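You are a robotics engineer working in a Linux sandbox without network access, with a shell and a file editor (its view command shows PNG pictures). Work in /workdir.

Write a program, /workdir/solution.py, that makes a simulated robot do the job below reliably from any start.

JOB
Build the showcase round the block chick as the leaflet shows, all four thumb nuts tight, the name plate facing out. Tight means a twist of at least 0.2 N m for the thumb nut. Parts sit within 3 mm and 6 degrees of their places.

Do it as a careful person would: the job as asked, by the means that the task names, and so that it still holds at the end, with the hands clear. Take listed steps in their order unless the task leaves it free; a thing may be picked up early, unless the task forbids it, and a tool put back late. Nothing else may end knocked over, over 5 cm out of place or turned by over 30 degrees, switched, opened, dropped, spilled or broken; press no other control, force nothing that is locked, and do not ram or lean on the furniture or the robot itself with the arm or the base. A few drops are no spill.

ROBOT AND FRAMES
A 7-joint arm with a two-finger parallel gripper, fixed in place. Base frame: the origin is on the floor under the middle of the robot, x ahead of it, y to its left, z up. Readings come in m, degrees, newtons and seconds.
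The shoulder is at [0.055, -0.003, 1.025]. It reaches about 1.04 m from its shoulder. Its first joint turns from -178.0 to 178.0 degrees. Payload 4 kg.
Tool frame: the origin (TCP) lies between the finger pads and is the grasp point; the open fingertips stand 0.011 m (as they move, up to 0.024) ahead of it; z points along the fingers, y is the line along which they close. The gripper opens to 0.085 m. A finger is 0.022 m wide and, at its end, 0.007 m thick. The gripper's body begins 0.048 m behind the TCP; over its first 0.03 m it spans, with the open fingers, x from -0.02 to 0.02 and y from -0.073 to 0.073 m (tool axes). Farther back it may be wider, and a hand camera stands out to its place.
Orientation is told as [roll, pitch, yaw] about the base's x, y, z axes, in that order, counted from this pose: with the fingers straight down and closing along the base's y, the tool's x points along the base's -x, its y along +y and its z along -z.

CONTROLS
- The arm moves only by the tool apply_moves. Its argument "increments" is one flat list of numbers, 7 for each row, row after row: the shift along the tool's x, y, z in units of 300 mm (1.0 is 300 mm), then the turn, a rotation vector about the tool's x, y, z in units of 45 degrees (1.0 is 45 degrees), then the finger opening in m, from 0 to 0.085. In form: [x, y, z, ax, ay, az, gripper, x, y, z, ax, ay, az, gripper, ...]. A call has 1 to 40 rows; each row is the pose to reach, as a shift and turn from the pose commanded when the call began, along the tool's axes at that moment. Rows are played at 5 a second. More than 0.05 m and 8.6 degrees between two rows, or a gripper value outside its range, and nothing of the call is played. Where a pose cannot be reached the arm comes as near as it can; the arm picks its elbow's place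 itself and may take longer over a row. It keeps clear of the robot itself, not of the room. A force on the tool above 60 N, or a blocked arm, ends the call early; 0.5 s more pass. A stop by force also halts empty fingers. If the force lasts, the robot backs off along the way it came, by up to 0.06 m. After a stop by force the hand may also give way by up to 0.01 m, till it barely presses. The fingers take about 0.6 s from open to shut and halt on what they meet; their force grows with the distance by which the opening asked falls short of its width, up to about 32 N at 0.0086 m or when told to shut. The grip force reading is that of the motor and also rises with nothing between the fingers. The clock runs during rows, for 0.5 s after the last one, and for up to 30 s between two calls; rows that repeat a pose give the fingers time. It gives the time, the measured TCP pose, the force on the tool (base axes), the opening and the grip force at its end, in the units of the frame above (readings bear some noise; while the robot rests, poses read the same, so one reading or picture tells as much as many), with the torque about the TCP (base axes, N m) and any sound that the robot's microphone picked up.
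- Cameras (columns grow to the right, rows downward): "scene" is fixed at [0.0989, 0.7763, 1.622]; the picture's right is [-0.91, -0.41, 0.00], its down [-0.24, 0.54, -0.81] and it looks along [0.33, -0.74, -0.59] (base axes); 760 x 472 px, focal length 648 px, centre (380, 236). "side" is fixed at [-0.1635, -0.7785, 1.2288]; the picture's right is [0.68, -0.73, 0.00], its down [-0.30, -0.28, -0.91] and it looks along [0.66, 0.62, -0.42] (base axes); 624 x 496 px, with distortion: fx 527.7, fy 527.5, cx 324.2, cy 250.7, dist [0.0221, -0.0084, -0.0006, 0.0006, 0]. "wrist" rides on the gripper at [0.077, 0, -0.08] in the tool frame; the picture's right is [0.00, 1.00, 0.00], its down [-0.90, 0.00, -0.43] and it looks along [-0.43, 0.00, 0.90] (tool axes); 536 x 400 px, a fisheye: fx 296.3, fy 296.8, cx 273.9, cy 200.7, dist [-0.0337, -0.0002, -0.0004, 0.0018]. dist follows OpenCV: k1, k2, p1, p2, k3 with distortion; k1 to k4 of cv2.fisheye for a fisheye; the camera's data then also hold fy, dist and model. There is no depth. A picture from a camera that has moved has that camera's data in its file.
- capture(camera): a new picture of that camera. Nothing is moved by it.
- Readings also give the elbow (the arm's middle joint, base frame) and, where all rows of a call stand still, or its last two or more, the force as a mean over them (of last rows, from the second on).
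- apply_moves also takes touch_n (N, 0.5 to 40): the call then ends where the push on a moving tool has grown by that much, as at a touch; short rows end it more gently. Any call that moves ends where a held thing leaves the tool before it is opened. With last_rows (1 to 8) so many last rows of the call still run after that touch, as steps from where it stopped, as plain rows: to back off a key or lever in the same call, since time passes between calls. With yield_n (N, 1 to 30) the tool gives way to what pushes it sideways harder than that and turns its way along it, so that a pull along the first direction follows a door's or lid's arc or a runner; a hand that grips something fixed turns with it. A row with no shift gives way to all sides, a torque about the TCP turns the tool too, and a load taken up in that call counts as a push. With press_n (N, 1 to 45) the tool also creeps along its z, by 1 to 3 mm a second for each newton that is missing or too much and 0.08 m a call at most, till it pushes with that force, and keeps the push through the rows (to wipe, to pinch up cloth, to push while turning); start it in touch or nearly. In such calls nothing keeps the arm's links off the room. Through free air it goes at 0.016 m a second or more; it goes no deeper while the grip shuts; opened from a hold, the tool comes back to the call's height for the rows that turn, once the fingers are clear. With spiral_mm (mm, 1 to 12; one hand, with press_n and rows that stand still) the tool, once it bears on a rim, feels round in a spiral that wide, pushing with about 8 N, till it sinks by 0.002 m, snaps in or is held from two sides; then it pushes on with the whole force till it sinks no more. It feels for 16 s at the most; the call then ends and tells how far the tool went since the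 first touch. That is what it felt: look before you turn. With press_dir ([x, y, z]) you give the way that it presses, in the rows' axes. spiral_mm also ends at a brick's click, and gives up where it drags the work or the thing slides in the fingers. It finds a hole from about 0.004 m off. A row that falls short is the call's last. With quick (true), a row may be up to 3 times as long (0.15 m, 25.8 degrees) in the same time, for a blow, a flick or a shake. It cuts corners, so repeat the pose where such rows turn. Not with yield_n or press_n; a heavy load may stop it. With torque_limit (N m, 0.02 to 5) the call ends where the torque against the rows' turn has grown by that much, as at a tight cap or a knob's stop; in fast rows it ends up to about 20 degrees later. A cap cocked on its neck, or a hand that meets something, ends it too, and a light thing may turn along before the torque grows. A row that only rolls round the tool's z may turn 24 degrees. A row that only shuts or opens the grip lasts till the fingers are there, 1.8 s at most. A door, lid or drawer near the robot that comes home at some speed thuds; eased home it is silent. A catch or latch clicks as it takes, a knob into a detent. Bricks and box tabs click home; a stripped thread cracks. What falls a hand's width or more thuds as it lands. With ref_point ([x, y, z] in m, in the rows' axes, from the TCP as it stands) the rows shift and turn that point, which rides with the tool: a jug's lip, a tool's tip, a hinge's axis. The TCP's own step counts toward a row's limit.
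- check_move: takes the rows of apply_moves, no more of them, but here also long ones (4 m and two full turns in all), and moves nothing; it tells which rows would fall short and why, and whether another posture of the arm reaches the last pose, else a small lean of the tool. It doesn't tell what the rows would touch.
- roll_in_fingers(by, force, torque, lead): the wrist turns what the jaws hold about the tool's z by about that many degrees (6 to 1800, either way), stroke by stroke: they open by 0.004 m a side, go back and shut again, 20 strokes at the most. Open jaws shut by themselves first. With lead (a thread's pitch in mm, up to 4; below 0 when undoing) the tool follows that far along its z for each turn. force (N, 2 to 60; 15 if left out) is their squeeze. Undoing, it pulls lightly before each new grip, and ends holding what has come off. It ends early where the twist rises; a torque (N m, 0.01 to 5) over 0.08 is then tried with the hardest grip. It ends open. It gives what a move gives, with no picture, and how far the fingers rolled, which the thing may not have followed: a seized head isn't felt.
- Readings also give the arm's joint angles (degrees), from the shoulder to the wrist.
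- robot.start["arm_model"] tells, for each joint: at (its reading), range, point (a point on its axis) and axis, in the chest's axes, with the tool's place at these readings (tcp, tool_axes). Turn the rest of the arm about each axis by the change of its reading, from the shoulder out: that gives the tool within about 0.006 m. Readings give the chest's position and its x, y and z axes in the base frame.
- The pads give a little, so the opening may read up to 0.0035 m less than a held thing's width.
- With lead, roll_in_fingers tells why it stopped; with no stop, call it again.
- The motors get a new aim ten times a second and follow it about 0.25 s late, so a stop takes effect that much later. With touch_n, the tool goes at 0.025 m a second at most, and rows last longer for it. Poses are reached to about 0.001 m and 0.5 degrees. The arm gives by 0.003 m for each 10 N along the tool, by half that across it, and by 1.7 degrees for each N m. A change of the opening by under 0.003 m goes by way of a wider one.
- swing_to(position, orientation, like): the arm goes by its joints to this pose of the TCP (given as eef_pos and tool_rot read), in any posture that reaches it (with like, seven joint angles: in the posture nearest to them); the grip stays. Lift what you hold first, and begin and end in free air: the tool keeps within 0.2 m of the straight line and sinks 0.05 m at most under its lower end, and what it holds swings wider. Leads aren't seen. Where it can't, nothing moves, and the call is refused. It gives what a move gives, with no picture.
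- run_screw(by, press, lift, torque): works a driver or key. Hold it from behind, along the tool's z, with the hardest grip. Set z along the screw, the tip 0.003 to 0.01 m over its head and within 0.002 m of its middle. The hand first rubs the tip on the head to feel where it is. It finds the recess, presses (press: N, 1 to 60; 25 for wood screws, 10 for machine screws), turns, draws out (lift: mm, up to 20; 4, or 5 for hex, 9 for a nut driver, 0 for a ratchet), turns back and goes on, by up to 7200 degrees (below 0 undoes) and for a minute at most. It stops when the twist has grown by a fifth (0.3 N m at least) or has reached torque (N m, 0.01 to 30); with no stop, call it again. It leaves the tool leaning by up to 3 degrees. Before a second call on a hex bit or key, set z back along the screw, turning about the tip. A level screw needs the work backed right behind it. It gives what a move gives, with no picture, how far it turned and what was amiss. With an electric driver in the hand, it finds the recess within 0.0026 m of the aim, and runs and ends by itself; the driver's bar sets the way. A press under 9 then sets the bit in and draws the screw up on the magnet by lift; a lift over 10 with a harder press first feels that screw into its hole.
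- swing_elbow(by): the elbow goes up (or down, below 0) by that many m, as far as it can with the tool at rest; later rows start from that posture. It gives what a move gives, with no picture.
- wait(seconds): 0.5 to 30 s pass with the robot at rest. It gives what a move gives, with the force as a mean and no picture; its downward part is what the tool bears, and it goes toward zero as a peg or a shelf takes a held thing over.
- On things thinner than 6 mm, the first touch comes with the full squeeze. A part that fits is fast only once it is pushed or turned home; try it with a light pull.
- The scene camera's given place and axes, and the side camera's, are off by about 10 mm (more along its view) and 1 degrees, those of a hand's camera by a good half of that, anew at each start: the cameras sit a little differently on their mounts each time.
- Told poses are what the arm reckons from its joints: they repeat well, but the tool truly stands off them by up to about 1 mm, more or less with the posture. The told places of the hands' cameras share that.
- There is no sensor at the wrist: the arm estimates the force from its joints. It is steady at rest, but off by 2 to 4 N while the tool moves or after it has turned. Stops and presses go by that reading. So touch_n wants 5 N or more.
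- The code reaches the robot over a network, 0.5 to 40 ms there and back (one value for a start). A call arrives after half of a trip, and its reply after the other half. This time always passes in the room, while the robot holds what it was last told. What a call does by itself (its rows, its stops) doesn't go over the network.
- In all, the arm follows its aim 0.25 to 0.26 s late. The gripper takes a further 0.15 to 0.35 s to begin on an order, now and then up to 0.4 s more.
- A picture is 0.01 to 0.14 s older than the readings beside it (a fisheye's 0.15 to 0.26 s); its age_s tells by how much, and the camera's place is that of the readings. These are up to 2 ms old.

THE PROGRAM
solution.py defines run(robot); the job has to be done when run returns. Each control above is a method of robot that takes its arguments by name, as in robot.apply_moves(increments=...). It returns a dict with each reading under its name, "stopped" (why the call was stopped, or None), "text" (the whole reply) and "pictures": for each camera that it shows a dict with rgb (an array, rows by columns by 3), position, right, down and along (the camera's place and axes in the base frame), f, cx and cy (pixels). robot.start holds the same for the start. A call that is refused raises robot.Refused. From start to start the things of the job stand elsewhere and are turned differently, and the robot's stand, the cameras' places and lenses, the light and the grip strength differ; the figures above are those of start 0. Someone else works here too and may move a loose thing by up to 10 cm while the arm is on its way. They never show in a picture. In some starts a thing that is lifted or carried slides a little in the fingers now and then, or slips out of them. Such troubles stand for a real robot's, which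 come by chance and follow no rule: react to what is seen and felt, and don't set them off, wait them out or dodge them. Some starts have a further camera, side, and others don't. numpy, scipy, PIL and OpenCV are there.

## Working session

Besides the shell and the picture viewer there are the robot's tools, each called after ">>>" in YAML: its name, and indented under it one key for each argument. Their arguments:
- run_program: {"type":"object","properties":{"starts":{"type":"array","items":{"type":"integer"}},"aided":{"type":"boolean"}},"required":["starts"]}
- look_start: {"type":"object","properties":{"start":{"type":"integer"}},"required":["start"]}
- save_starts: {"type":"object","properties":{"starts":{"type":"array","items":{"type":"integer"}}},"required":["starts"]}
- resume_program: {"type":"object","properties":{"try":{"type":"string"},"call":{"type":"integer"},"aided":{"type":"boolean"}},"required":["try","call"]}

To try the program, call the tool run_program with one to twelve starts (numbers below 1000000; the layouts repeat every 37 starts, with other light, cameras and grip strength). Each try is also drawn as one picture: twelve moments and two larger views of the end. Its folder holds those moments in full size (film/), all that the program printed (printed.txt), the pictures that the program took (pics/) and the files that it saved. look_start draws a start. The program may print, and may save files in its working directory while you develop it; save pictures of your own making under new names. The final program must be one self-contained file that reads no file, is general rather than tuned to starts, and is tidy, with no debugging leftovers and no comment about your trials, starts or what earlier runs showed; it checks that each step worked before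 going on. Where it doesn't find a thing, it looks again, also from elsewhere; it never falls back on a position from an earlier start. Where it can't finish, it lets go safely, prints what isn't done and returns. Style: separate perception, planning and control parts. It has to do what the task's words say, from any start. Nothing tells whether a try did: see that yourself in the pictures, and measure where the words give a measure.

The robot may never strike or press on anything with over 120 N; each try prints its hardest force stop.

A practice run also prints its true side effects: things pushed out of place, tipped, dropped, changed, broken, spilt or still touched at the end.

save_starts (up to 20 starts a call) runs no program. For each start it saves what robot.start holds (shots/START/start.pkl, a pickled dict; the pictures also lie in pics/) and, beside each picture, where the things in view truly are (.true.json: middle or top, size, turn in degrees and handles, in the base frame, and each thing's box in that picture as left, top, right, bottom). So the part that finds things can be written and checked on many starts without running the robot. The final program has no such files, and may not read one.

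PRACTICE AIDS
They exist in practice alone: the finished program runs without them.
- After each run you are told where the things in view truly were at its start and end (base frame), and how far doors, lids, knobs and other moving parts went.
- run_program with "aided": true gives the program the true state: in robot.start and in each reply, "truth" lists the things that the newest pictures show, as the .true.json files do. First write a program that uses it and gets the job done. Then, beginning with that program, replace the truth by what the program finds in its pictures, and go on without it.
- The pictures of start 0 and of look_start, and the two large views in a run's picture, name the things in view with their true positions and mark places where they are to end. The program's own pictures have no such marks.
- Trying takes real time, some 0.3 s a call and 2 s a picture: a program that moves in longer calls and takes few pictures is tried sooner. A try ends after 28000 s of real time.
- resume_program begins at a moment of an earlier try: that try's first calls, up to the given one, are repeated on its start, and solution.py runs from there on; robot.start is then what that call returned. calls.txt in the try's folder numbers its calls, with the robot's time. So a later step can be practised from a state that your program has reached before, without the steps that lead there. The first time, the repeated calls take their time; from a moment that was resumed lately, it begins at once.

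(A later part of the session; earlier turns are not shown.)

```bash
cd /workdir && wc -l src/* && cat src/10_geometry* src/20_models*
```

```text
   87 src/10_geometry.py
  256 src/20_models.py
  388 src/30_perception.py
  215 src/35_scene.py
  310 src/40_planning.py
  135 src/50_control.py
  364 src/60_job.py
 1755 total
"""Builds the showcase round the block chick.

Sections: geometry, models of the parts and the hand, perception, planning, control, and the job.
Poses are 4 x 4 matrices in the base frame, in metres; angles are in degrees.
"""
from functools import lru_cache
from itertools import chain

import cv2
import numpy as np
from scipy.ndimage import binary_dilation, gaussian_filter
from scipy.spatial import cKDTree
from scipy.spatial.transform import Rotation

MM = 0.001
UP = np.array([0.0, 0.0, 1.0])


# ======================================================================== geometry

def pose(position=(0, 0, 0), axes=np.eye(3)):
    result = np.eye(4)
    result[:3, :3], result[:3, 3] = axes, position
    return result


def about(axis, angle):
    """The turn about the x, y or z axis, as a pose."""
    first, second = {"x": (1, 2), "y": (2, 0), "z": (0, 1)}[axis]
    cos, sin, result = np.cos(np.radians(angle)), np.sin(np.radians(angle)), np.eye(4)
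    result[[first, first, second, second], [first, second, first, second]] = cos, -sin, sin, cos
    return result


def inverse(frame):
    return pose(-frame[:3, :3].T @ frame[:3, 3], frame[:3, :3].T)


def carry(frame, points):
    return np.asarray(points, float) @ frame[:3, :3].T + frame[:3, 3]


def shifted(frame, by):
    return pose(frame[:3, 3] + by, frame[:3, :3])


def raised(frame, by):
    return shifted(frame, by * UP)


def backed(frame, by):
    return shifted(frame, -by * frame[:3, 2])


def yaw_of(frame):
    """The turn about the vertical, taken from the y axis, which a lean about that axis leaves alone."""
    return np.degrees(np.arctan2(-frame[0, 1], frame[1, 1]))


def tilt_of(frame):
    return np.degrees(np.arccos(np.clip(frame[2, 2], -1, 1)))


def upright(position, yaw=0.0):
    return pose(position) @ about("z", yaw)


def distance(first, second):
    return np.linalg.norm(first[:3, 3] - second[:3, 3])


def turn_between(first, second):
    """The rotation vector that takes the first pose to the second, in the axes of the first."""
    return Rotation.from_matrix(first[:3, :3].T @ second[:3, :3]).as_rotvec(degrees=True)


def blend(first, second, share):
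    turn = Rotation.from_rotvec(share * turn_between(first, second), degrees=True).as_matrix()
    return pose(first[:3, 3] + share * (second[:3, 3] - first[:3, 3]), first[:3, :3] @ turn)


def wrap(angle):
    return (angle + 180) % 360 - 180


def ramp(value, zero, one):
    return np.clip((value - zero) / (one - zero), 0, 1)


# ======================================================================== models
# Figures are in mm. A part's frame has its origin in the middle of its underside; its front is -y.
# A solid is a row (x0, x1, y0, y1, z0, z1, round). An edge sample is a row of its point, the normals
# of its two faces, the colour mix that falls across it, and whether it also shows from above as a crease.

BRIGHT = np.array([0.33, 0.33, 0.33, 0.0])  # weights of red, green, blue and yellowness
WARM = np.array([0.7, 0.0, -0.7, 0.0])
RED = np.array([0.8, -0.4, -0.4, 0.0])
GOLD = np.array([0.0, 0.0, 0.0, 1.0])
MINT = np.array([-0.2, 0.8, -0.2, 0.0])
ANY = np.zeros(4)

ROD_PLACES = [(68, 68), (-68, 68), (-68, -68), (68, -68)]
ROD_TOP = 134
SLOT_Y = -96


def box(x0, x1, y0, y1, z0, z1):
    return [x0, x1, y0, y1, z0, z1, 0]


def slab(half_x, half_y, z0, z1, y=0):
    return box(-half_x, half_x, y - half_y, y + half_y, z0, z1)


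def disc(radius, z0, z1, x=0, y=0):
    return [x - radius, x + radius, y - radius, y + radius, z0, z1, 1]


def samples(points, first, second, mix, crease=False):
    columns = np.broadcast_arrays(np.asarray(points, float) * MM, first, second)
    return np.hstack([*columns, np.tile([*mix, crease], (len(points), 1))])


def circle(radius, x=0, y=0, count=32):
    """An outline, as points and outward normals."""
    angles = np.arange(count) * 2 * np.pi / count
    normals = np.stack([np.cos(angles), np.sin(angles)], 1)
    return normals * radius + (x, y), normals


def polygon(corners, step):
    points, normals = [], []
    for start, end in zip(np.array(corners, float), np.roll(corners, -1, 0)):
        length = np.linalg.norm(end - start)
        count = max(1, int(length / step))
        points += [start + (end - start) * (k + 1) / (count + 1) for k in range(count)]
        normals += [np.array([end[1] - start[1], start[0] - end[0]]) / length] * count
    return np.array(points), np.array(normals)


def rectangle(solid, step):
    x0, x1, y0, y1 = solid[:4]
    return polygon([(x0, y0), (x1, y0), (x1, y1), (x0, y1)], step)


def sides(xs, ys, axis):
    """Two opposite sides of a rectangle, which face along the axis."""
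    points = np.array([(x, y) for x in xs for y in ys])
    return points, np.sign(points) * axis


def fourfold(corners, step):
    turns = ([[1, 0], [0, 1]], [[0, 1], [-1, 0]], [[-1, 0], [0, -1]], [[0, -1], [1, 0]])
    return polygon(np.vstack([np.array(corners) @ turn for turn in turns]), step)


def edge(outline, height, mix, face=1, crease=False, hole=False):
    """The samples of an outline at a height, as the edge of a face that looks up (1) or down (-1)."""
    points, normals = (np.pad(values, ((0, 0), (0, 1))) for values in outline)
    return samples(points + height * UP, face * UP, -normals if hole else normals, mix, crease)


def prism(outline, bottom, top, mix, hole=False):
    return np.vstack([edge(outline, top, mix, hole=hole), edge(outline, bottom, mix, face=-1, hole=hole)])


def uprights(solid, step, mix, crease=False):
    heights = np.arange(solid[4] + step / 2, solid[5], step)
    return np.vstack([samples([(x, y, z) for z in heights], [sx, 0, 0], [0, sy, 0], mix, crease)
                      for x, sx in zip(solid[0:2], (-1, 1)) for y, sy in zip(solid[2:4], (-1, 1))])


def block(solid, step, mix):
    return np.vstack([prism(rectangle(solid, step), solid[4], solid[5], mix), uprights(solid, step, mix)])


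def skin(solid, step=4):
    """Points on the top and the sides of a solid."""
    x0, x1, y0, y1, z0, z1, is_round = solid
    axes = [np.linspace(a, b, 2 + int((b - a) / step)) for a, b in ((x0, x1), (y0, y1), (z0, z1))]
    points = np.stack(np.meshgrid(*axes), -1).reshape(-1, 3)
    points = points[np.isin(points[:, 0], (x0, x1)) | np.isin(points[:, 1], (y0, y1)) | (points[:, 2] == z1)]
    if is_round:
        middle = np.array([x0 + x1, y0 + y1]) / 2
        offset = points[:, :2] - middle
        points[:, :2] = middle + offset * (np.abs(offset).max(1) / (np.hypot(*offset.T) + 1e-9))[:, None]
    return points * MM


def corners_of(boxes):
    return np.stack([boxes[:, (x, y, z)] for x in (0, 1) for y in (2, 3) for z in (4, 5)], 1)


def within(half_x, half_y, y=0):
    return lambda u, v: (abs(u) < half_x) & (abs(v - y) < half_y)


def border(inner_x, inner_y, width):
    return lambda u, v: within(inner_x + width, inner_y + width)(u, v) & ~within(inner_x, inner_y)(u, v)


def annulus(inner, outer):
    return lambda u, v: (np.hypot(u, v) >= inner) & (np.hypot(u, v) < outer)


class Shape:
    """What a thing is like: its solids, its edges, and the pattern of colours by which it is found.

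    pattern: rows (colour, height, weight, region). repeat: the turn after which it looks the same (0 if round).
    held_edges: those that show in the hand, if they differ. agreement: the least share of its edges that a true find has.
    fallen_edges: those that show however it lies.
    marks: a colour and the points of its surface that have it; they tell its front from its other sides.
    """

    def __init__(self, name, solids, edges=(), pattern=(), repeat=360, held_edges=(), fallen_edges=(), agreement=0.55,
                 marks=None, one_colour=False, clear=False):
        self.name, self.pattern, self.repeat, self.agreement = name, pattern, repeat, agreement
        self.marks, self.one_colour, self.clear = marks, one_colour, clear
        self.solids = np.array(solids, float) * ([MM] * 6 + [1])
        self.edges = np.vstack([np.zeros((0, 14)), *edges])
        self.held_edges, self.fallen_edges = (np.vstack(edges) if edges else self.edges for edges in (held_edges, fallen_edges))
        self.skin = np.vstack([skin(solid) for solid in solids])
        self.corners = corners_of(self.solids).reshape(-1, 3)
        self.height = self.solids[:, 5].max()
        self.radius = np.hypot(self.skin[:, 0], self.skin[:, 1]).max()


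TRAY_HALF = (390, 156)
MAT_OVER_TABLE = 9
TRAY = Shape(
    "tray",
    [slab(394, 2, -9, 7, y) for y in (-158, 158)] + [box(x - 2, x + 2, -160, 160, -9, 7) for x in (-392, 392)],
    [prism(rectangle(slab(*TRAY_HALF, 0, 0), 14), 0, 6, WARM, hole=True)],
    [("blue", 0, 1, border(360, 126, 28)), ("blue", 0, -1, border(394, 160, 28))], repeat=180, agreement=0.4)

SLOT_SOLID = slab(40.5, 7.7, 18, 26, SLOT_Y)
SLOT = Shape(
    "slot", [SLOT_SOLID],
    [edge(rectangle(SLOT_SOLID, 7), 26, BRIGHT, crease=True),
     edge(rectangle(slab(37, 3.2, 0, 0, SLOT_Y), 7), 26, BRIGHT, crease=True, hole=True)])

BASE = Shape(
    "base",
    [box(-88, 88, -108, 88, 0, 18), slab(79, 56.6, 18, 21), slab(56.6, 79, 18, 21), SLOT_SOLID, disc(4, 21, 41)]
    + [disc(2.5, 18, ROD_TOP, x, y) for x, y in ROD_PLACES],
    [prism(rectangle(box(-88, 88, -108, 88, 0, 0), 8), 0, 18, WARM),
     prism(fourfold([(56.6, -79), (56.6, -56.6), (79, -56.6)], 7), 18, 21, -WARM), SLOT.edges]
    + [edge(circle(2.5, x, y, 12), ROD_TOP, BRIGHT) for x, y in ROD_PLACES],
    [("dark", 20, 0.6, lambda u, v: within(76, 76)(u, v) & (np.hypot(u, v) > 50) & (np.minimum(abs(u), abs(v)) < 55)),
     ("brown", 20, 0.4, lambda u, v: within(86, 12, -94)(u, v) & (abs(u) > 44)),
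     ("dark", 20, -0.5, border(82, 82, 16))])

BEARING = Shape(
    "bearing", [disc(21, 0, 10)],
    [edge(circle(21, count=48), 10, BRIGHT, crease=True), edge(circle(5.1, count=16), 10, BRIGHT, crease=True, hole=True)],
    [("white", 10, 1, annulus(7, 19)), ("white", 10, -1, annulus(24, 30))], repeat=0)

TURNTABLE = Shape(
    "turntable", [disc(48, 0, 6), disc(22.6, 6, 18), disc(3, 18, 27)],
    [prism(circle(48, count=72), 0, 6, RED), edge(circle(3, count=12), 27, -RED)],
    [("red", 5, 1, annulus(24, 46)), ("red", 5, -1, annulus(52, 62))], repeat=0)

CHICK_YELLOW = [slab(12.8, 12.8, 30, 54), slab(12.4, 20.6, 5, 30), slab(20.4, 12.5, 5, 30), slab(4.5, 4.5, 14, 29, 24)]
CHICK_BEAK = slab(4, 4, 34, 43, -16)
CHICK = Shape(
    "chick", CHICK_YELLOW + [CHICK_BEAK, box(-12, 12, -20, 4, 0, 5)],
    [block(solid, 3, GOLD) for solid in CHICK_YELLOW] + [block(CHICK_BEAK, 2, RED)],
    [("gold", 20, 0.5, within(16, 16)), ("gold", 50, 0.5, within(11, 11)), ("gold", 20, -0.3, annulus(36, 44)),
     ("red", 38, 0.3, within(4, 4, -16))], agreement=0.5, one_colour=True,
    marks=("red", [(0, -16.5, 43.5), (0, -20.5, 38.5)]))

ROD_TIP = Shape("rod tip", [disc(2.5, -10, 0)], [edge(circle(2.5, count=32), 0, BRIGHT)], repeat=0)

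POST_TOP = [edge(fourfold([(3.7, -10.2), (10.2, -10.2), (10.2, -3.7), (5.8, -3.7), (5.8, 3.7)], 2), 100, BRIGHT, crease=True),
            edge(rectangle(slab(3.2, 3.2, 0, 0), 2.5), 100, BRIGHT, crease=True, hole=True)]
POST_RAILS = [np.vstack(rows) for rows in zip(sides((-9, -6, 6, 9), (-11, 11), (0, 1)), sides((-11, 11), (-9, -6, 6, 9), (1, 0)))]
POST = Shape(
    "post", [slab(11, 11, 0, 100)], POST_TOP,
    [("white", 100, 1, lambda u, v: within(11, 11)(u, v) & (np.minimum(abs(u), abs(v)) > 3)),
     ("white", 100, -1, border(14, 14, 6)), ("blue", 0, 0.4, border(14, 14, 6))], repeat=90,
    held_edges=[*POST_TOP, uprights(slab(11, 11, 0, 60), 6, ANY),
                edge(fourfold([(4, -11), (11, -11), (11, -4)], 1.4), 0, ANY, face=-1)],
    fallen_edges=[uprights(slab(11, 11, 0, 100), 9, ANY, crease=True),
                  *(edge(POST_RAILS, height, ANY, face, crease=True) for height, face in ((0, -1), (100, 1)))])

PANE_SIDES = sides(np.linspace(-57, 57, 16), (-2.2, 2.2), (0, 1))
PANE_ENDS = sides((-61.5, 61.5), np.linspace(-0.6, 0.6, 10), (1, 0))
PANE = Shape(
    "pane", [slab(61.5, 2, 0, 95)], [edge(PANE_SIDES, 95, MINT, crease=True), prism(PANE_ENDS, 0, 95, MINT)],
    [("mint", 95, 1, within(60, 2.1)), ("mint", 95, -1, border(63, 5, 5)), ("blue", 0, 0.4, border(63, 10, 15))],
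    repeat=180, clear=True,
    held_edges=[prism(PANE_SIDES, 0, 95, ANY), edge(PANE_ENDS, 95, ANY, crease=True), edge(PANE_ENDS, 0, MINT, face=-1),
                uprights(slab(61.5, 2.2, 0, 80), 10, MINT)],
    fallen_edges=[prism(PANE_SIDES, 0, 95, MINT), uprights(slab(61.5, 2.2, 0, 95), 8, MINT)])

LID = Shape(
    "lid", [slab(82, 82, 0, 8.5), disc(13.5, 8.5, 24), disc(16, 24, 32)],
    [prism(rectangle(slab(82, 82, 0, 0), 8), 0, 8.5, WARM), edge(rectangle(slab(54, 54, 0, 0), 8), 8.5, WARM, crease=True, hole=True),
     edge(circle(16), 32, GOLD)],
    [("brown", 8, 1, border(57, 57, 23)), ("brown", 8, -0.5, border(38, 38, 13)), ("brown", 8, -0.5, border(85, 85, 10))],
    repeat=90)

NUT = Shape(
    "nut", [disc(13.2, 0, 11), disc(8, 11, 14)],
    [edge(circle(13.8, count=56), 11.5, GOLD), edge(circle(12, count=24), 0, GOLD, face=-1)],
    [("gold", 4, 1, annulus(0, 11)), ("gold", 4, -1, annulus(19, 24))], repeat=0, agreement=0.45,
    held_edges=[edge(circle(14.4, count=56), 11.5, GOLD), edge(circle(13.3, count=56), 4.5, ANY, face=-1)])

PLATE_EDGES = [edge(rectangle(slab(36, 2.3, 0, 0), 3), 27.5, GOLD), uprights(slab(36, 2.3, 8, 28), 2, GOLD)]
PLATE = Shape(
    "name plate", [slab(36, 2, 0, 28)], PLATE_EDGES,
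    [("gold", 25, 1, within(35, 2.1)), ("gold", 25, -1, lambda u, v: within(42, 17)(u, v) & (abs(v) > 11))], repeat=180,
    held_edges=[*PLATE_EDGES, edge(rectangle(slab(34, 2.3, 0, 0), 3), 0, GOLD, face=-1)])

HOLDERS = {POST: Shape("stud", [disc(3, 0, 16)]), PANE: Shape("rack", [slab(43, 6.5, 0, 15)], clear=True),
           PLATE: Shape("rack", [slab(26, 6, 0, 6)], clear=True)}

WIDEST = 0.085
FINGER_HALF_WIDTH = 0.011
CAMERA_PLACE = np.array([0.077, 0.0, -0.08])
CAMERA_AXIS = np.array([-0.43, 0.0, 0.903])


def tip_lead(opening):
    """How far the fingertips stand ahead of the TCP."""
    return np.interp(opening, [0, 0.027, 0.042, 0.06, 0.085], [0.024, 0.0234, 0.0218, 0.0185, 0.011])


@lru_cache
def hand_boxes(opening, shut_to):
    """The hand's half on the side of +y as it shuts, in the tool frame; the first four boxes are the finger."""
    inner, pad, tip, root = shut_to / 2 / MM, opening / 2 / MM, tip_lead(shut_to) / MM, tip_lead(opening) / MM
    return np.array([
        (-11, 11, inner, pad + 8, root - 18, tip), (-11, 11, inner, pad + 13, root - 38, tip - 18),
        (-14, 14, inner + 2, pad + 31, root - 58, tip - 38), (-20, 20, inner + 2, max(pad + 31, 64), -98, min(tip - 56, -40)),
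        (-20, 20, 0, 45, -330, -48), (-38, 38, 0, 42, -330, -98), (-54, 0, 0, 24, -330, -80), (60, 104, 0, 22, -330, -78),
        (0, 60, 0, 22, -330, -98), (-42, 92, 0, 46, -330, -133)]) * MM


@lru_cache
def hand_corners(opening, shut_to):
    corners = corners_of(hand_boxes(opening, shut_to))
    return np.hstack([corners, corners * (1, -1, 1)])
```

```bash
cd /workdir && cat src/30_perception*
```

```text
# ======================================================================== perception

MAT_COLOUR = np.array([84.0, 106.0, 132.0])
NOMINAL_MAT_HEIGHT = 0.75

# Expected errors of a pose: its shift along (m) and its turn about (degrees) the three axes.
FLAT = (0.01, 0.01, 1e-5, 1e-3, 1e-3, 10)
LOOSE = (0.01, 0.01, 0.005, 15, 15, 15)
NEARLY_FLAT = (0.01, 0.01, 0.001, 0.7, 0.7, 10)
ON_BASE = (1e-3, 1e-3, 1e-5, 1e-3, 1e-3, 1)
# The same for a held part, along the tool's axes.
FIRM = (1e-3, 2e-4, 3e-4, 0.2, 0.3, 0.5)
SLID = (1.5e-3, 2e-4, 4e-3, 0.3, 2, 0.7)
HANGING = (2e-3, 1e-3, 4e-3, 2, 5, 1)


class Part:
    """A thing at a pose. riders: the shapes that are mounted on it, each with its pose in the part's frame."""

    def __init__(self, shape, place, riders=(), held=False, fallen=False):
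        self.shape, self.pose, self.riders, self.held, self.fallen = shape, place, list(riders), held, fallen
        self.quality, self.edges_seen = 0.0, 0

    def at(self, place):
        return Part(self.shape, place, self.riders, self.held, self.fallen)

    @property
    def edges(self):
        return self.shape.held_edges if self.held else self.shape.fallen_edges if self.fallen else self.shape.edges

    @property
    def members(self):
        return [self, *(Part(shape, self.pose @ local) for shape, local in self.riders)]

    @property
    def position(self):
        return self.pose[:3, 3]

    @property
    def middle(self):
        return carry(self.pose, self.shape.height / 2 * UP)

    @property
    def recognised(self):
        return self.quality >= (0.42 if self.riders else self.shape.agreement)

    def merit(self, edges_due):
        """The share of its edges that were found, less where the pose hides some that ought to show."""
        return self.quality * min(1, self.edges_seen / max(1, edges_due))


class Camera:
    """What all pictures of the wrist camera share: the error of its mount and its colour balance."""

    def __init__(self):
        self.mount = np.eye(4)
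        self.gains = np.ones(3, np.float32)

    def balance(self, views):
        pixels = np.vstack([view.rgb[view.colour("blue") > 0.9] for view in views])
        if len(pixels) > 1000:
            self.gains = (MAT_COLOUR / np.median(pixels, 0)).astype(np.float32)
        for view in views:
            view.develop()


class View:
    """A picture of the wrist camera, a fisheye."""

    def __init__(self, picture, camera, opening):
        self.camera, self.rgb = camera, picture["rgb"]
        left, _, right = np.linalg.svd(np.array([picture["right"], picture["down"], picture["along"]], float).T)
        self.told = pose(picture["position"], left @ right)
        self.focal = np.array([picture["f"], picture.get("fy", picture["f"])])
        self.centre = np.array([picture["cx"], picture["cy"]])
        self.distortion = np.array(picture["dist"])
        self.opening = opening
        self.develop()

    @property
    def frame(self):
        return self.told @ self.camera.mount

    def develop(self):
        rgb = np.float32(self.rgb) * self.camera.gains
        self.image = np.dstack([rgb, 400 * (rgb[..., 1] - rgb[..., 2]) / (rgb.sum(2) + 60)])
        self.colours = {}
        self.free = self.clear_of_fingers()

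    def clear_of_fingers(self):
        free = np.zeros(self.rgb.shape[:2], np.uint8)
        cv2.circle(free[:-6], tuple(int(c) for c in self.centre), 295, 1, -1)
        axes = np.array([[0, 1, 0], np.cross(CAMERA_AXIS, [0, 1, 0]), CAMERA_AXIS]).T
        tool = self.told @ inverse(pose(CAMERA_PLACE, axes))
        for corners in hand_corners(self.opening, self.opening)[:4].reshape(-1, 8, 3):
            cv2.fillConvexPoly(free, cv2.convexHull(self.project(carry(tool, corners)).astype(np.int32)), 0)
        return cv2.erode(free, np.ones((7, 7)), borderValue=0).astype(np.float32)

    def project(self, points):
        local = carry(inverse(self.frame), points)
        radius = np.hypot(local[..., 0], local[..., 1]) + 1e-12
        angle = np.arctan2(radius, local[..., 2])
        bent = angle * np.polyval([*self.distortion[::-1], 1], np.minimum(angle, 1.3) ** 2)
        return self.centre + self.focal * local[..., :2] * (bent / radius)[..., None]

    def colour(self, name):
        """How well each pixel has the named colour, from 0 to 1."""
        if name not in self.colours:
            red, green, blue, _ = cv2.split(cv2.GaussianBlur(self.image, (0, 0), 0.6))
            total = red + green + blue + 20
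            redness, yellowness = (red - green) / total, (green - blue) / total
            grey = ramp(np.hypot(redness + 0.007, yellowness), 0.04, 0.02)
            self.colours[name] = {
                "blue": lambda: ramp(yellowness, -0.025, -0.05) * ramp(redness, 0, -0.025),
                "dark": lambda: grey * ramp(total, 460, 380),
                "white": lambda: grey * ramp(total, 360, 440),
                "brown": lambda: ramp(abs(redness - 0.11), 0.07, 0.045) * ramp(abs(yellowness - 0.09), 0.07, 0.05),
                "gold": lambda: ramp(yellowness, 0.1, 0.14) * ramp(yellowness - redness, 0.03, 0.07),
                "red": lambda: ramp(redness - yellowness, 0.1, 0.2),
                "mint": lambda: ramp(redness, -0.01, -0.025) * ramp(yellowness, -0.03, -0.01) * ramp(total, 460, 580),
            }[name]().astype(np.float32)
        return self.colours[name]


def sample(image, pixels, how=cv2.INTER_LINEAR):
    pixels = np.float32(pixels)
    if pixels.ndim == 2:
        return sample(image, pixels[None], how)[0]
    return cv2.remap(image, pixels[..., 0], pixels[..., 1], how)


def pierced(solids, eye, points, beyond=False):
    """Which of the lines from the eye to the points (or on beyond them) pass through one of the solids."""
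    way = (points - eye + 1e-9)[:, None]
    lower, upper = (solids[:, 0:6:2] - eye) / way, (solids[:, 1:6:2] - eye) / way
    enter, leave = np.minimum(lower, upper).max(2), np.maximum(lower, upper).min(2)
    offset = eye[:2] - (solids[:, 0:4:2] + solids[:, 1:4:2]) / 2
    square = np.sum(way[..., :2] ** 2, 2)
    nearest = -np.sum(way[..., :2] * offset, 2) / square
    spare = nearest ** 2 - (np.sum(offset ** 2, 1) - ((solids[:, 1] - solids[:, 0]) / 2) ** 2) / square
    half = np.where(solids[:, 6] > 0, np.sign(spare) * np.sqrt(abs(spare)), np.inf)
    enter, leave = np.maximum(enter, nearest - half), np.minimum(leave, nearest + half)
    return np.any((enter < leave) & (beyond | (enter < 1)), 1)


def unhidden(view, points, parts):
    eye = view.frame[:3, 3]
    shown = sample(view.free, view.project(points)) > 0.99
    for part in parts:
        if shown.any() and (part.held or not part.shape.clear):
            back = inverse(part.pose)
            shown[shown] = ~pierced(part.shape.solids, carry(back, eye), carry(back, points[shown]))
    return shown


def visible_edges(view, part, others):
    edges, eye = part.edges, carry(inverse(part.pose), view.frame[:3, 3])
    sight = eye - edges[:, :3]
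    first, second = (np.sum(sight * edges[:, k:k + 3], 1) / np.linalg.norm(sight, axis=1) for k in (3, 6))
    shows = (first * second < 0) | ((first > 0) & (edges[:, 13] > 0))
    edges = edges[shows & (np.hypot(first, second) > (0.05 if part.held else 0.25))]
    if len(edges) and part.shape.one_colour:
        edges = edges[~pierced(part.shape.solids, eye, edges[:, :3] + 1.5 * MM * (edges[:, 3:6] + edges[:, 6:9]), True)]
    if len(edges):
        sight = eye - edges[:, :3]
        lifted = edges[:, :3] + 1.5 * MM * sight / np.linalg.norm(sight, axis=1)[:, None] + 0.2 * MM * edges[:, 6:9]
        edges = edges[unhidden(view, carry(part.pose, lifted), {part, *others})]
    return edges


def measure_edges(view, part, others, reach):
    """Seeks the part's edges within reach pixels of where they are expected.

    Gives for each visible sample its point, the pixels that it moves across the edge for each metre
    along the base's axes, and how many pixels off the edge lies (nan where there is none).
    """
    edges = visible_edges(view, part, others)
    if not len(edges):
        return np.zeros((0, 3)), np.zeros((0, 3)), np.zeros(0)
    points, axes = carry(part.pose, edges[:, :3]), part.pose[:3, :3]
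    pixels = view.project(points)
    slopes = np.stack([view.project(points + 1e-5 * step) - pixels for step in np.eye(3)], 2) / 1e-5
    along = np.einsum("nij,nj->ni", slopes, np.cross(edges[:, 3:6], edges[:, 6:9]) @ axes.T)
    along /= np.linalg.norm(along, axis=1)[:, None] + 1e-9
    across = along[:, ::-1] * (-1, 1)
    across *= np.sign(np.einsum("ni,nij,nj->n", across, slopes, edges[:, 6:9] @ axes.T))[:, None]
    steps = np.arange(-reach - 1, reach + 1.01, 0.5)
    line = pixels[:, None] + steps[:, None] * across[:, None]
    profile = sum(sample(view.image, line + k * along[:, None], cv2.INTER_CUBIC) for k in (-1, 0, 1)) / 3
    change, mix, steps = profile[:, :-2] - profile[:, 2:], edges[:, 9:13], steps[1:-1]
    fall = np.where(mix.any(1)[:, None], np.einsum("nsc,nc->ns", change, mix), 0.6 * np.linalg.norm(change, axis=2))
    peaks = (fall[:, 1:-1] >= fall[:, :-2]) & (fall[:, 1:-1] >= fall[:, 2:])
    best = 1 + np.argmax(peaks * fall[:, 1:-1] * np.exp(-0.5 * (steps[1:-1] / reach) ** 2), 1)
    before, peak, after = (fall[np.arange(len(edges)), best + k] for k in (-1, 0, 1))
    offsets = steps[best] + 0.25 * (before - after) / np.minimum(before - 2 * peak + after, -1e-6)
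    found = (peak > 4) & (peak >= before) & (peak >= after)
    return points, np.einsum("ni,nij->nj", across, slopes), np.where(found, offsets, np.nan)


def marks_seen(part, views):
    """How well the part's marks show their colour, from 0 to 1."""
    if not part.shape.marks:
        return 0
    colour, points = part.shape.marks
    points = carry(part.pose, np.array(points) * MM)
    values = np.concatenate([sample(view.colour(colour), view.project(points))[unhidden(view, points, [part])] for view in views])
    return values.sum() / (len(values) + 1)


def lettering(plate, view):
    """The share of dark print on the front of the name plate."""
    x, z = np.meshgrid(np.arange(-26, 26, 0.5), np.arange(9, 24, 0.5))
    face = carry(plate.pose, np.stack([x, 0 * x - 2.3, z], -1) * MM)
    brightness = sample(view.image, view.project(face))[..., :2].sum(2)
    return np.mean(brightness < 0.82 * np.percentile(brightness, 75, axis=0))


def twist(values):
    return pose(values[:3], Rotation.from_rotvec(values[3:6]).as_matrix())


def robust_solution(jacobian, offsets, weights, spread, so_far, scale):
    step = np.zeros(len(spread))
    for _ in range(5):
        weighted = jacobian.T * weights / (1 + ((offsets - jacobian @ step) / scale) ** 2)
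        step = np.linalg.solve(weighted @ jacobian + np.diag(spread ** -2.0), weighted @ offsets - so_far / spread ** 2)
    return step


def fit(parts, views, others=(), errors=FLAT, reaches=(6, 4, 2.5, 2), axes=np.eye(3), calibrate=False):
    """Moves the parts till their edges agree with the pictures, and notes each one's share of edges found.

    errors hold along the given axes. With calibrate, the camera's mount and the parts' common height are fitted too.
    """
    to_radians = np.array([1, 1, 1, *np.radians([1, 1, 1])])
    shared = np.array([0.005] * 3 + [0.01] * 3 + [0.02]) * (1 if calibrate else 1e-6)
    posture = np.array([5e-4] * 3 + [1e-3] * 3) * (1 if len(views) > 1 else 1e-4)
    spread = np.concatenate([np.tile(errors * to_radians, len(parts)), np.tile(posture, len(views)), shared])
    so_far, first_view = np.zeros(len(spread)), 6 * len(parts)
    for reach in reaches:
        rows, owners = [], []
        members = [(p, member) for p, part in enumerate(parts) for member in part.members]
        for p, member in members:
            for v, view in enumerate(views):
                points, slopes, offsets = measure_edges(view, member, [*(each for _, each in members), *others], reach)
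                eye, eye_axes = view.frame[:3, 3], view.frame[:3, :3]
                row = np.zeros((len(points), len(spread) + 2))
                row[:, 6 * p:6 * p + 6] = np.hstack([slopes @ axes, np.cross(points - parts[p].position, slopes) @ axes])
                row[:, -9:-3] = -np.hstack([slopes @ eye_axes, np.cross(points - eye, slopes) @ eye_axes])
                row[:, first_view + 6 * v:first_view + 6 * v + 6] = row[:, -9:-3]
                row[:, -3], row[:, -2], row[:, -1] = slopes[:, 2], offsets, 4 * min(1, 25 / max(1, len(points)))
                rows.append(row)
                owners += [p] * len(points)
        rows, owners = np.vstack(rows), np.array(owners)
        found = rows[np.isfinite(rows[:, -2])]
        step = robust_solution(found[:, :-2], found[:, -2], found[:, -1], spread, so_far, reach / 4)
        step_of_parts = step[:first_view].reshape(-1, 6)
        so_far[:first_view] += step[:first_view]
        so_far[-7:] += step[-7:]
        agree = np.nan_to_num(abs(rows[:, -2] - rows[:, :-2] @ step), nan=9) < 1
        for p, (part, values) in enumerate(zip(parts, step_of_parts)):
            turn = twist(np.concatenate([axes @ values[:3], axes @ values[3:]]))
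            part.pose = pose(part.position + turn[:3, 3] + step[-1] * UP, turn[:3, :3] @ part.pose[:3, :3])
            part.edges_seen = np.sum(owners == p)
            part.quality = agree[owners == p].sum() / max(12, part.edges_seen)
        if calibrate:
            views[0].camera.mount = views[0].camera.mount @ twist(step[-7:-1])


class Map:
    """The table from above: the mean of what the pictures show at a given height over each cell."""

    def __init__(self, views, frame, half, cell=0.002):
        self.views, self.frame, self.cell = views, frame, cell
        x, y = np.meshgrid(*(np.arange(-h, h, cell) for h in half))
        self.cells = carry(frame, np.stack([x, y, 0 * x], -1))
        self.layers = {}

    def layer(self, colour, height):
        if (colour, height) not in self.layers:
            points, total, weight = self.cells + height * MM * UP, 0, 1e-6
            for view in self.views:
                pixels = view.project(points)
                share = sample(view.free, pixels) / np.sum((points - view.frame[:3, 3]) ** 2, 2)
                total, weight = total + share * sample(view.colour(colour), pixels), weight + share
            self.layers[colour, height] = np.float32(total / weight)
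        return self.layers[colour, height]

    def matches(self, shape, count, yaws=None):
        """The poses at which the shape's pattern fits best, with their scores, the best first."""
        half = int((shape.radius + 0.02) / self.cell)
        x, y = np.meshgrid(*[np.arange(-half, half + 1) * self.cell / MM] * 2)
        if yaws is None:
            yaws = np.arange(0, max(1, shape.repeat), np.clip(np.degrees(1.5 * self.cell / shape.radius), 2.5, 15))
        best, best_yaw = np.full(self.cells.shape[:2], -1.0), np.zeros(self.cells.shape[:2])
        for yaw in yaws:
            cos, sin, score = np.cos(np.radians(yaw)), np.sin(np.radians(yaw)), 0
            for colour, height, weight, region in shape.pattern:
                kernel = np.float32(region(cos * x + sin * y, cos * y - sin * x))
                score = score + cv2.filter2D(self.layer(colour, height), -1, kernel * weight / kernel.sum(),
                                             borderType=cv2.BORDER_CONSTANT)
            best_yaw[score > best] = yaw
            best = np.maximum(best, score)
        found = []
        for _ in range(count):
            cell = np.unravel_index(best.argmax(), best.shape)
            found.append((best[cell], upright(self.cells[cell], yaw_of(self.frame) + best_yaw[cell])))
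            best[np.linalg.norm(self.cells - self.cells[cell], axis=2) < 0.022] = -1
        return found


class Volume:
    """The space over a map: how well the pictures agree that each cell has a colour, except where known things are."""

    def __init__(self, chart, colour, known):
        self.cell, self.origin = chart.cell, pose(chart.cells[0, 0] - 0.01 * UP, chart.frame[:3, :3])
        self.values = np.stack([chart.layer(colour, height).T for height in np.arange(-10, 150, self.cell / MM)], 2) ** 2
        taken = np.zeros(self.values.shape, bool)
        for thing in known:
            taken.flat[self.index(carry(inverse(self.origin) @ thing.pose, thing.shape.skin))] = True
        self.values[binary_dilation(taken, np.ones((3, 3, 3)))] = 0

    def index(self, points):
        return np.ravel_multi_index(np.moveaxis(np.int32(points / self.cell + 0.5), -1, 0), self.values.shape, "clip")

    def matches(self, shape, count, random):
        """Poses at which the colour ends at the edges of the shape's upper faces; a random search that keeps the best."""
        edges = shape.fallen_edges[random.permutation(len(shape.fallen_edges))[:64]]
        middle, points = shape.height / 2 * UP, np.tile(edges[:, :3], (2, 1))
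        faces, outwards = np.vstack([edges[:, 3:6], edges[:, 6:9]]), np.vstack([edges[:, 6:9], edges[:, 3:6]])
        inside, outside = (points - middle + offset * outwards for offset in (-MM if shape.clear else -3 * MM, 7 * MM))

        def score(values, turns, middles):
            axes = turns.as_matrix().transpose(0, 2, 1)
            on, off = (values.flat[self.index(each @ axes + middles[:, None])] for each in (inside, outside))
            weights = ramp(axes[..., 2] @ faces.T, 0.2, 0.8)
            sunk = ramp(np.min(axes[..., 2] @ (shape.corners - middle).T, 1) + middles[:, 2], 0, -0.01)
            return np.sum(weights * (on - off), 1) / np.sqrt(weights.sum(1)) * (1 - sunk)

        blurred = gaussian_filter(self.values, 1.2)
        contrast = np.maximum(blurred - gaussian_filter(self.values, 4), 0).ravel().astype(float) ** 2 + 1e-12
        cells = np.unravel_index(random.choice(contrast.size, 30000, p=contrast / contrast.sum()), blurred.shape)
        turns = Rotation.from_quat(random.normal(size=(30000, 4)))
        middles = np.transpose(cells) * self.cell - turns.apply(random.choice(inside, 30000))
        for values, kept, stride in ((blurred, 3000, 10), (blurred, 1000, 5), (self.values, 300, 2.5)):
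            scores = score(values, turns, middles)
            best = np.argsort(-scores)[:kept]
            turns, middles, scores = turns[best], middles[best], scores[best]
            for _ in range(25):
                steps = random.normal(size=(kept, 6)) * stride * random.random((kept, 1))
                new_turns, new_middles = Rotation.from_rotvec(1.5 * steps[:, 3:], degrees=True) * turns, middles + steps[:, :3] * MM
                new_scores = score(values, new_turns, new_middles)
                better = new_scores > scores
                turns[better], middles[better], scores[better] = new_turns[better], new_middles[better], new_scores[better]
        found = []
        for k in np.argsort(-scores):
            place = self.origin @ pose(middles[k], turns[k].as_matrix()) @ pose(-middle)
            if len(found) < count and all(mismatch(shape, place, other) > 10 * MM for other in found):
                found.append(place)
        return found


def mismatch(shape, first, second):
    """How far apart the corners of a shape are at two poses, whichever corner is taken for which."""
    return cKDTree(carry(first, shape.corners)).query(carry(second, shape.corners))[0].max()


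def rough_tray(picture):
    """The tray's pose to within some centimetres, from the blue of its mat in a fixed camera's picture."""
    x, y = np.meshgrid(*[np.arange(-1.1, 1.1, 0.005)] * 2)
    cells = np.stack([x, y, 0 * x + NOMINAL_MAT_HEIGHT], -1)
    local = (cells - picture["position"]) @ np.array([picture["right"], picture["down"], picture["along"]]).T
    pixels = local[..., :2] / np.maximum(local[..., 2:], 1e-3) * picture["f"] + (picture["cx"], picture["cy"])
    red, green, blue = cv2.split(sample(cv2.GaussianBlur(np.float32(picture["rgb"]), (0, 0), 1), pixels))
    total = red + green + blue + 30
    mat = cells[((blue - red) / total > 0.09) & ((blue - green) / total > 0.03)]
    options = []
    for yaw in np.arange(0, 180, 1.5):
        turned = carry(about("z", -yaw), mat)
        counts = np.histogram2d(turned[:, 0], turned[:, 1], bins=320, range=[(-1.6, 1.6)] * 2)[0]
        size = (TRAY_HALF[1] // 5 - 1, TRAY_HALF[0] // 5)
        cover = cv2.GaussianBlur(cv2.boxFilter(np.float32(counts), -1, size, normalize=False), (0, 0), 1.5)
        middle = np.array(np.unravel_index(cover.argmax(), cover.shape)) * 0.01 - 1.595
        options.append((cover.max(), about("z", yaw) @ pose((*middle, NOMINAL_MAT_HEIGHT))))
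    tray = max(options, key=lambda option: option[0])[1]
    return tray if tray[:2, 1] @ tray[:2, 3] > 0 else tray @ about("z", 180)
```

```bash
cd /workdir && cat src/35_scene*
```

```text
class Scene:
    """What is known of the table: the tray, its holders and the parts."""

    KIT = ((BASE, 1), (LID, 1), (TURNTABLE, 1), (POST, 4), (PANE, 4), (BEARING, 1), (CHICK, 1), (PLATE, 1), (NUT, 4))

    def __init__(self, tray):
        self.tray = Part(TRAY, tray)
        self.camera = Camera()
        self.calibrated = False
        self.parts, self.holders = [], []
        self.plate_back = tray[:3, 1]  # the way that the back of the name plate is taken to face

    @property
    def base(self):
        return self.all(BASE)[0]

    @property
    def things(self):
        return self.without(None)

    def without(self, part):
        return [self.tray, *self.holders, *(member for other in self.parts if other is not part for member in other.members)]

    def all(self, shape):
        return [part for part in self.parts if part.shape is shape]

    def missing(self):
        return [shape for shape, count in self.KIT if len(self.all(shape)) < count]

    def outside(self, points):
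        """How far the points lie outside the mat (below 0: inside)."""
        local = carry(inverse(self.tray.pose), points)[..., :2]
        return np.max(abs(local) - np.array(TRAY_HALF) * MM, -1)

    def ground(self, points):
        return self.tray.position[2] - MAT_OVER_TABLE * MM * (self.outside(points) > 2 * MM)

    def chart(self, views, cell=0.002, height=0.0):
        return Map(views, raised(self.tray.pose, height), np.array(TRAY_HALF) * MM + 0.14, cell)

    def calibrate(self, views):
        """Finds the tray, and the camera's mount and the mat's height from the big flat parts."""
        self.camera.balance(views)
        chart = Map(views, self.tray.pose, (0.62, 0.38), 0.004)
        self.tray.pose = chart.matches(TRAY, 1, np.arange(-15, 15.1, 1.5))[0][1]
        lid, turntable, base = (Part(shape, chart.matches(shape, 1)[0][1]) for shape in (LID, TURNTABLE, BASE))
        fit([lid, turntable, base], views, reaches=(12, 9, 6, 4, 3, 2), calibrate=True)
        for view in views:
            view.develop()
        self.tray.pose = pose([*self.tray.position[:2], lid.position[2]], self.tray.pose[:3, :3])
        fit([self.tray], views, [lid, turntable, base])
        self.calibrated = self.tray.recognised and sum(part.recognised for part in (lid, turntable, base)) >= 2

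    def take_stock(self, views):
        """Finds the parts that are still missing."""
        coarse, fine = self.chart(views, 0.004), self.chart(views)
        for shape, count in self.KIT:
            if len(self.all(shape)) < count:
                self.parts += self.find(shape, count - len(self.all(shape)), coarse if shape.radius > 0.07 else fine)

    def recalibrate(self, views):
        level = [part for part in self.parts if part.shape not in (NUT, CHICK, PLATE) and self.lies_flat(part)]
        before = level[0].position[2]
        fit(level, views, self.things, reaches=(3, 2, 2), calibrate=True)
        self.tray.pose = raised(self.tray.pose, level[0].position[2] - before)
        for part in self.parts:
            if part not in level:
                part.pose = raised(part.pose, level[0].position[2] - before)
                fit([part], views, self.things, reaches=(3, 2))

    def add_holders(self):
        self.holders = [Part(HOLDERS[part.shape], part.pose) for part in self.parts if part.shape in HOLDERS]

    def lies_flat(self, part):
        return tilt_of(part.pose) < 0.3 and abs(part.position[2] - self.tray.position[2]) < 0.5 * MM

    def find(self, shape, count, chart):
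        """Up to count parts of this shape that are not among the known ones."""
        found = []
        for score, place in chart.matches(shape, count + 7):
            if len(found) == count or score < 0.12:
                break
            known = self.parts + found
            if any(self.overlap(Part(shape, place), other) for other in known):
                continue
            turns = (0, 90, 180, 270) if shape in (BASE, CHICK) else (0, 22, 45, 67) if shape is POST else (0,)
            if shape is PLATE and place[:3, 1] @ self.plate_back < 0:
                turns = (180,)
            part = self.settle(shape, [place @ about("z", turn) for turn in turns], chart.views)
            if part.recognised and not any(self.overlap(part, other) for other in known):
                found.append(part)
        return found

    @staticmethod
    def overlap(part, other):
        """Whether a find is only another sight of a known part."""
        if other.held:
            return False
        local = carry(inverse(other.pose), part.middle)
        bounds = other.shape.solids[:, :4]
        return np.all((local[:2] > bounds[:, ::2].min(0) - 5 * MM) & (local[:2] < bounds[:, 1::2].max(0) + 5 * MM))

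    def settle(self, shape, starts, views):
        """The best fit from these starts: standing on the ground, or tipped where that agrees better."""
        def tried(place, errors, reaches):
            part = Part(shape, place)
            fit([part], views, self.things, errors, reaches)
            return part

        def merit(part, edges_due=1):
            return part.merit(edges_due) + 0.4 * marks_seen(part, views)

        def merit_tipped(part):
            return merit(part, 0.85 * flat.edges_seen)

        middle = pose(shape.height / 2 * UP)
        views = [view for view in views if shape.radius > 0.07 or unhidden(view, (starts[0] @ middle)[None, :3, 3], [])[0]] or views
        flat = max((tried(upright([*place[:2, 3], self.ground(place[:3, 3])], yaw_of(place)), FLAT, (6, 4, 2.5, 2))
                    for place in starts), key=merit)
        if len(views) < 2 or shape in (*HOLDERS, LID):
            return flat
        if shape is BASE:
            tipped = tried(flat.pose, NEARLY_FLAT, (4, 3, 2))
            return tipped if tilt_of(tipped.pose) > 0.5 and tipped.quality > flat.quality + 0.02 else flat
        if flat.quality > shape.agreement + 0.2 and not self.on_rim(flat):
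            return flat
        tips = [np.eye(4)] + [about(axis, angle) for axis in "xy" for angle in (-30, 30)]
        starts = [flat.pose @ about("z", turn) @ middle @ tip @ inverse(middle)
                  for turn in ((0, 90, 180, 270) if shape.repeat else (0,)) for tip in tips]
        rough = sorted((tried(place, LOOSE, (8, 5, 3)) for place in starts), key=merit_tipped)
        tipped = max((tried(part.pose, LOOSE, (4, 2.5, 2, 2)) for part in rough[-3:]), key=merit_tipped)
        return tipped if tilt_of(tipped.pose) > 5 and merit_tipped(tipped) > merit(flat) + 0.04 else flat

    def on_rim(self, part):
        return abs(self.outside(part.position) - 2 * MM) < part.shape.radius + 5 * MM

    def find_again(self, part, views):
        """Gives a part that was lost the pose at which the pictures show it; False if they don't."""
        self.parts.remove(part)
        found = self.find_build(part, views) if part.riders else self.find(part.shape, 1, self.chart(views))
        self.parts.append(part)
        if found:
            part.pose = found[0].pose
        return bool(found)

    def find_build(self, base, views):
        """The base with what is mounted on it, sought by the lid where that is on."""
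        shape, local = next((rider for rider in base.riders if rider[0] is LID), (BASE, np.eye(4)))
        trials = [base.at(place @ about("z", turn) @ inverse(local))
                  for _, place in self.chart(views, 0.004, local[2, 3]).matches(shape, 2) for turn in range(0, 360, 90)]
        for trial in trials:
            fit([trial], views, self.things, FLAT, (9, 6, 4, 2.5, 2))
        best = max(trials, key=lambda trial: trial.quality)
        return [best] if best.recognised else []

    def confirm(self, part, view):
        """Follows the part in a new picture; False if it isn't about where it was."""
        trial = part.at(part.pose)
        fit([trial], [view], self.without(part), FLAT, (8, 5, 3, 2, 2))
        if trial.recognised and distance(trial.pose, part.pose) < 8 * MM:
            part.pose = trial.pose
            return True
        return False

    def sight(self, shape, local, view):
        """The pose at which the picture shows a shape that is to be at this place on the base; None if it doesn't."""
        place = self.base.pose @ local
        others = [thing for thing in self.things if thing.shape is not shape or distance(thing.pose, place) > 10 * MM]
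        trials = [Part(shape, place @ pose((x * MM, y * MM, 0))) for x, y in ((0, 0), (2, 0), (0, 2), (-2, 0), (0, -2))]
        for trial in trials:
            fit([trial], [view], others, ON_BASE, (4, 3, 2, 2))
        best = max(trials, key=lambda trial: trial.quality - 0.04 * distance(trial.pose, place) / MM)
        return best.pose if best.recognised and distance(best.pose, place) < 3.5 * MM else None

    def locate(self, seat, view):
        """The seat's pose as the picture shows it: by the things that guide the part in, else by the whole build."""
        place = self.by_guides(seat, view)
        if place is None and self.confirm(self.base, view):
            place = self.by_guides(seat, view)
            return self.base.pose @ seat.local if place is None else place
        return place

    def by_guides(self, seat, view):
        sights = [(self.sight(shape, local, view), (self.base.pose @ local)[:3, 3]) for shape, local in seat.guides]
        pairs = np.array([(expected, seen[:3, 3]) for seen, expected in sights if seen is not None])
        if not len(pairs):
            return None
        middles = pairs.mean(0)
        before, after = (pairs - middles).transpose(1, 0, 2)
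        turn = np.degrees(np.sum(np.cross(before, after)[:, 2]) / (np.sum(before ** 2) + 1e-9))
        return upright(middles[1], turn) @ shifted(self.base.pose @ seat.local, -middles[0])


def see_in_hand(part, view, tool, others=()):
    """The pose of a held part, which may have slid or turned between the pads; None if it can't be made out."""
    def tried(drop, turn, errors, reaches=(9, 6, 4, 2.5, 2, 2)):
        pads = backed(tool, -0.01)
        trial = part.at(raised(pads @ about("y", turn) @ inverse(pads) @ part.pose, -drop))
        fit([trial], [view], others, errors, reaches, tool[:3, :3])
        return trial

    def merit(trial):
        moved = distance(trial.pose, part.pose) / MM + np.linalg.norm(turn_between(trial.pose, part.pose))
        risen = max(0, trial.position[2] - part.position[2]) / MM
        return trial.merit(0.8 * firm.edges_seen) - 0.002 * moved - 0.02 * risen

    firm = best = tried(0, 0, FIRM, (5, 3, 2, 2))
    drops = np.arange(0, min(33, part.shape.height / MM), 4)
    for enough, errors, turns in ((0.88, SLID, (0,)), (0.65, HANGING, range(-24, 25, 6))):
        if merit(best) < enough and part.shape is not NUT:
            slid = max((tried(drop * MM, turn, errors) for drop in drops for turn in turns), key=merit)
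            best = slid if merit(slid) > merit(best) + 0.1 else best
    return best.pose if merit(best) > 0.45 else None
```

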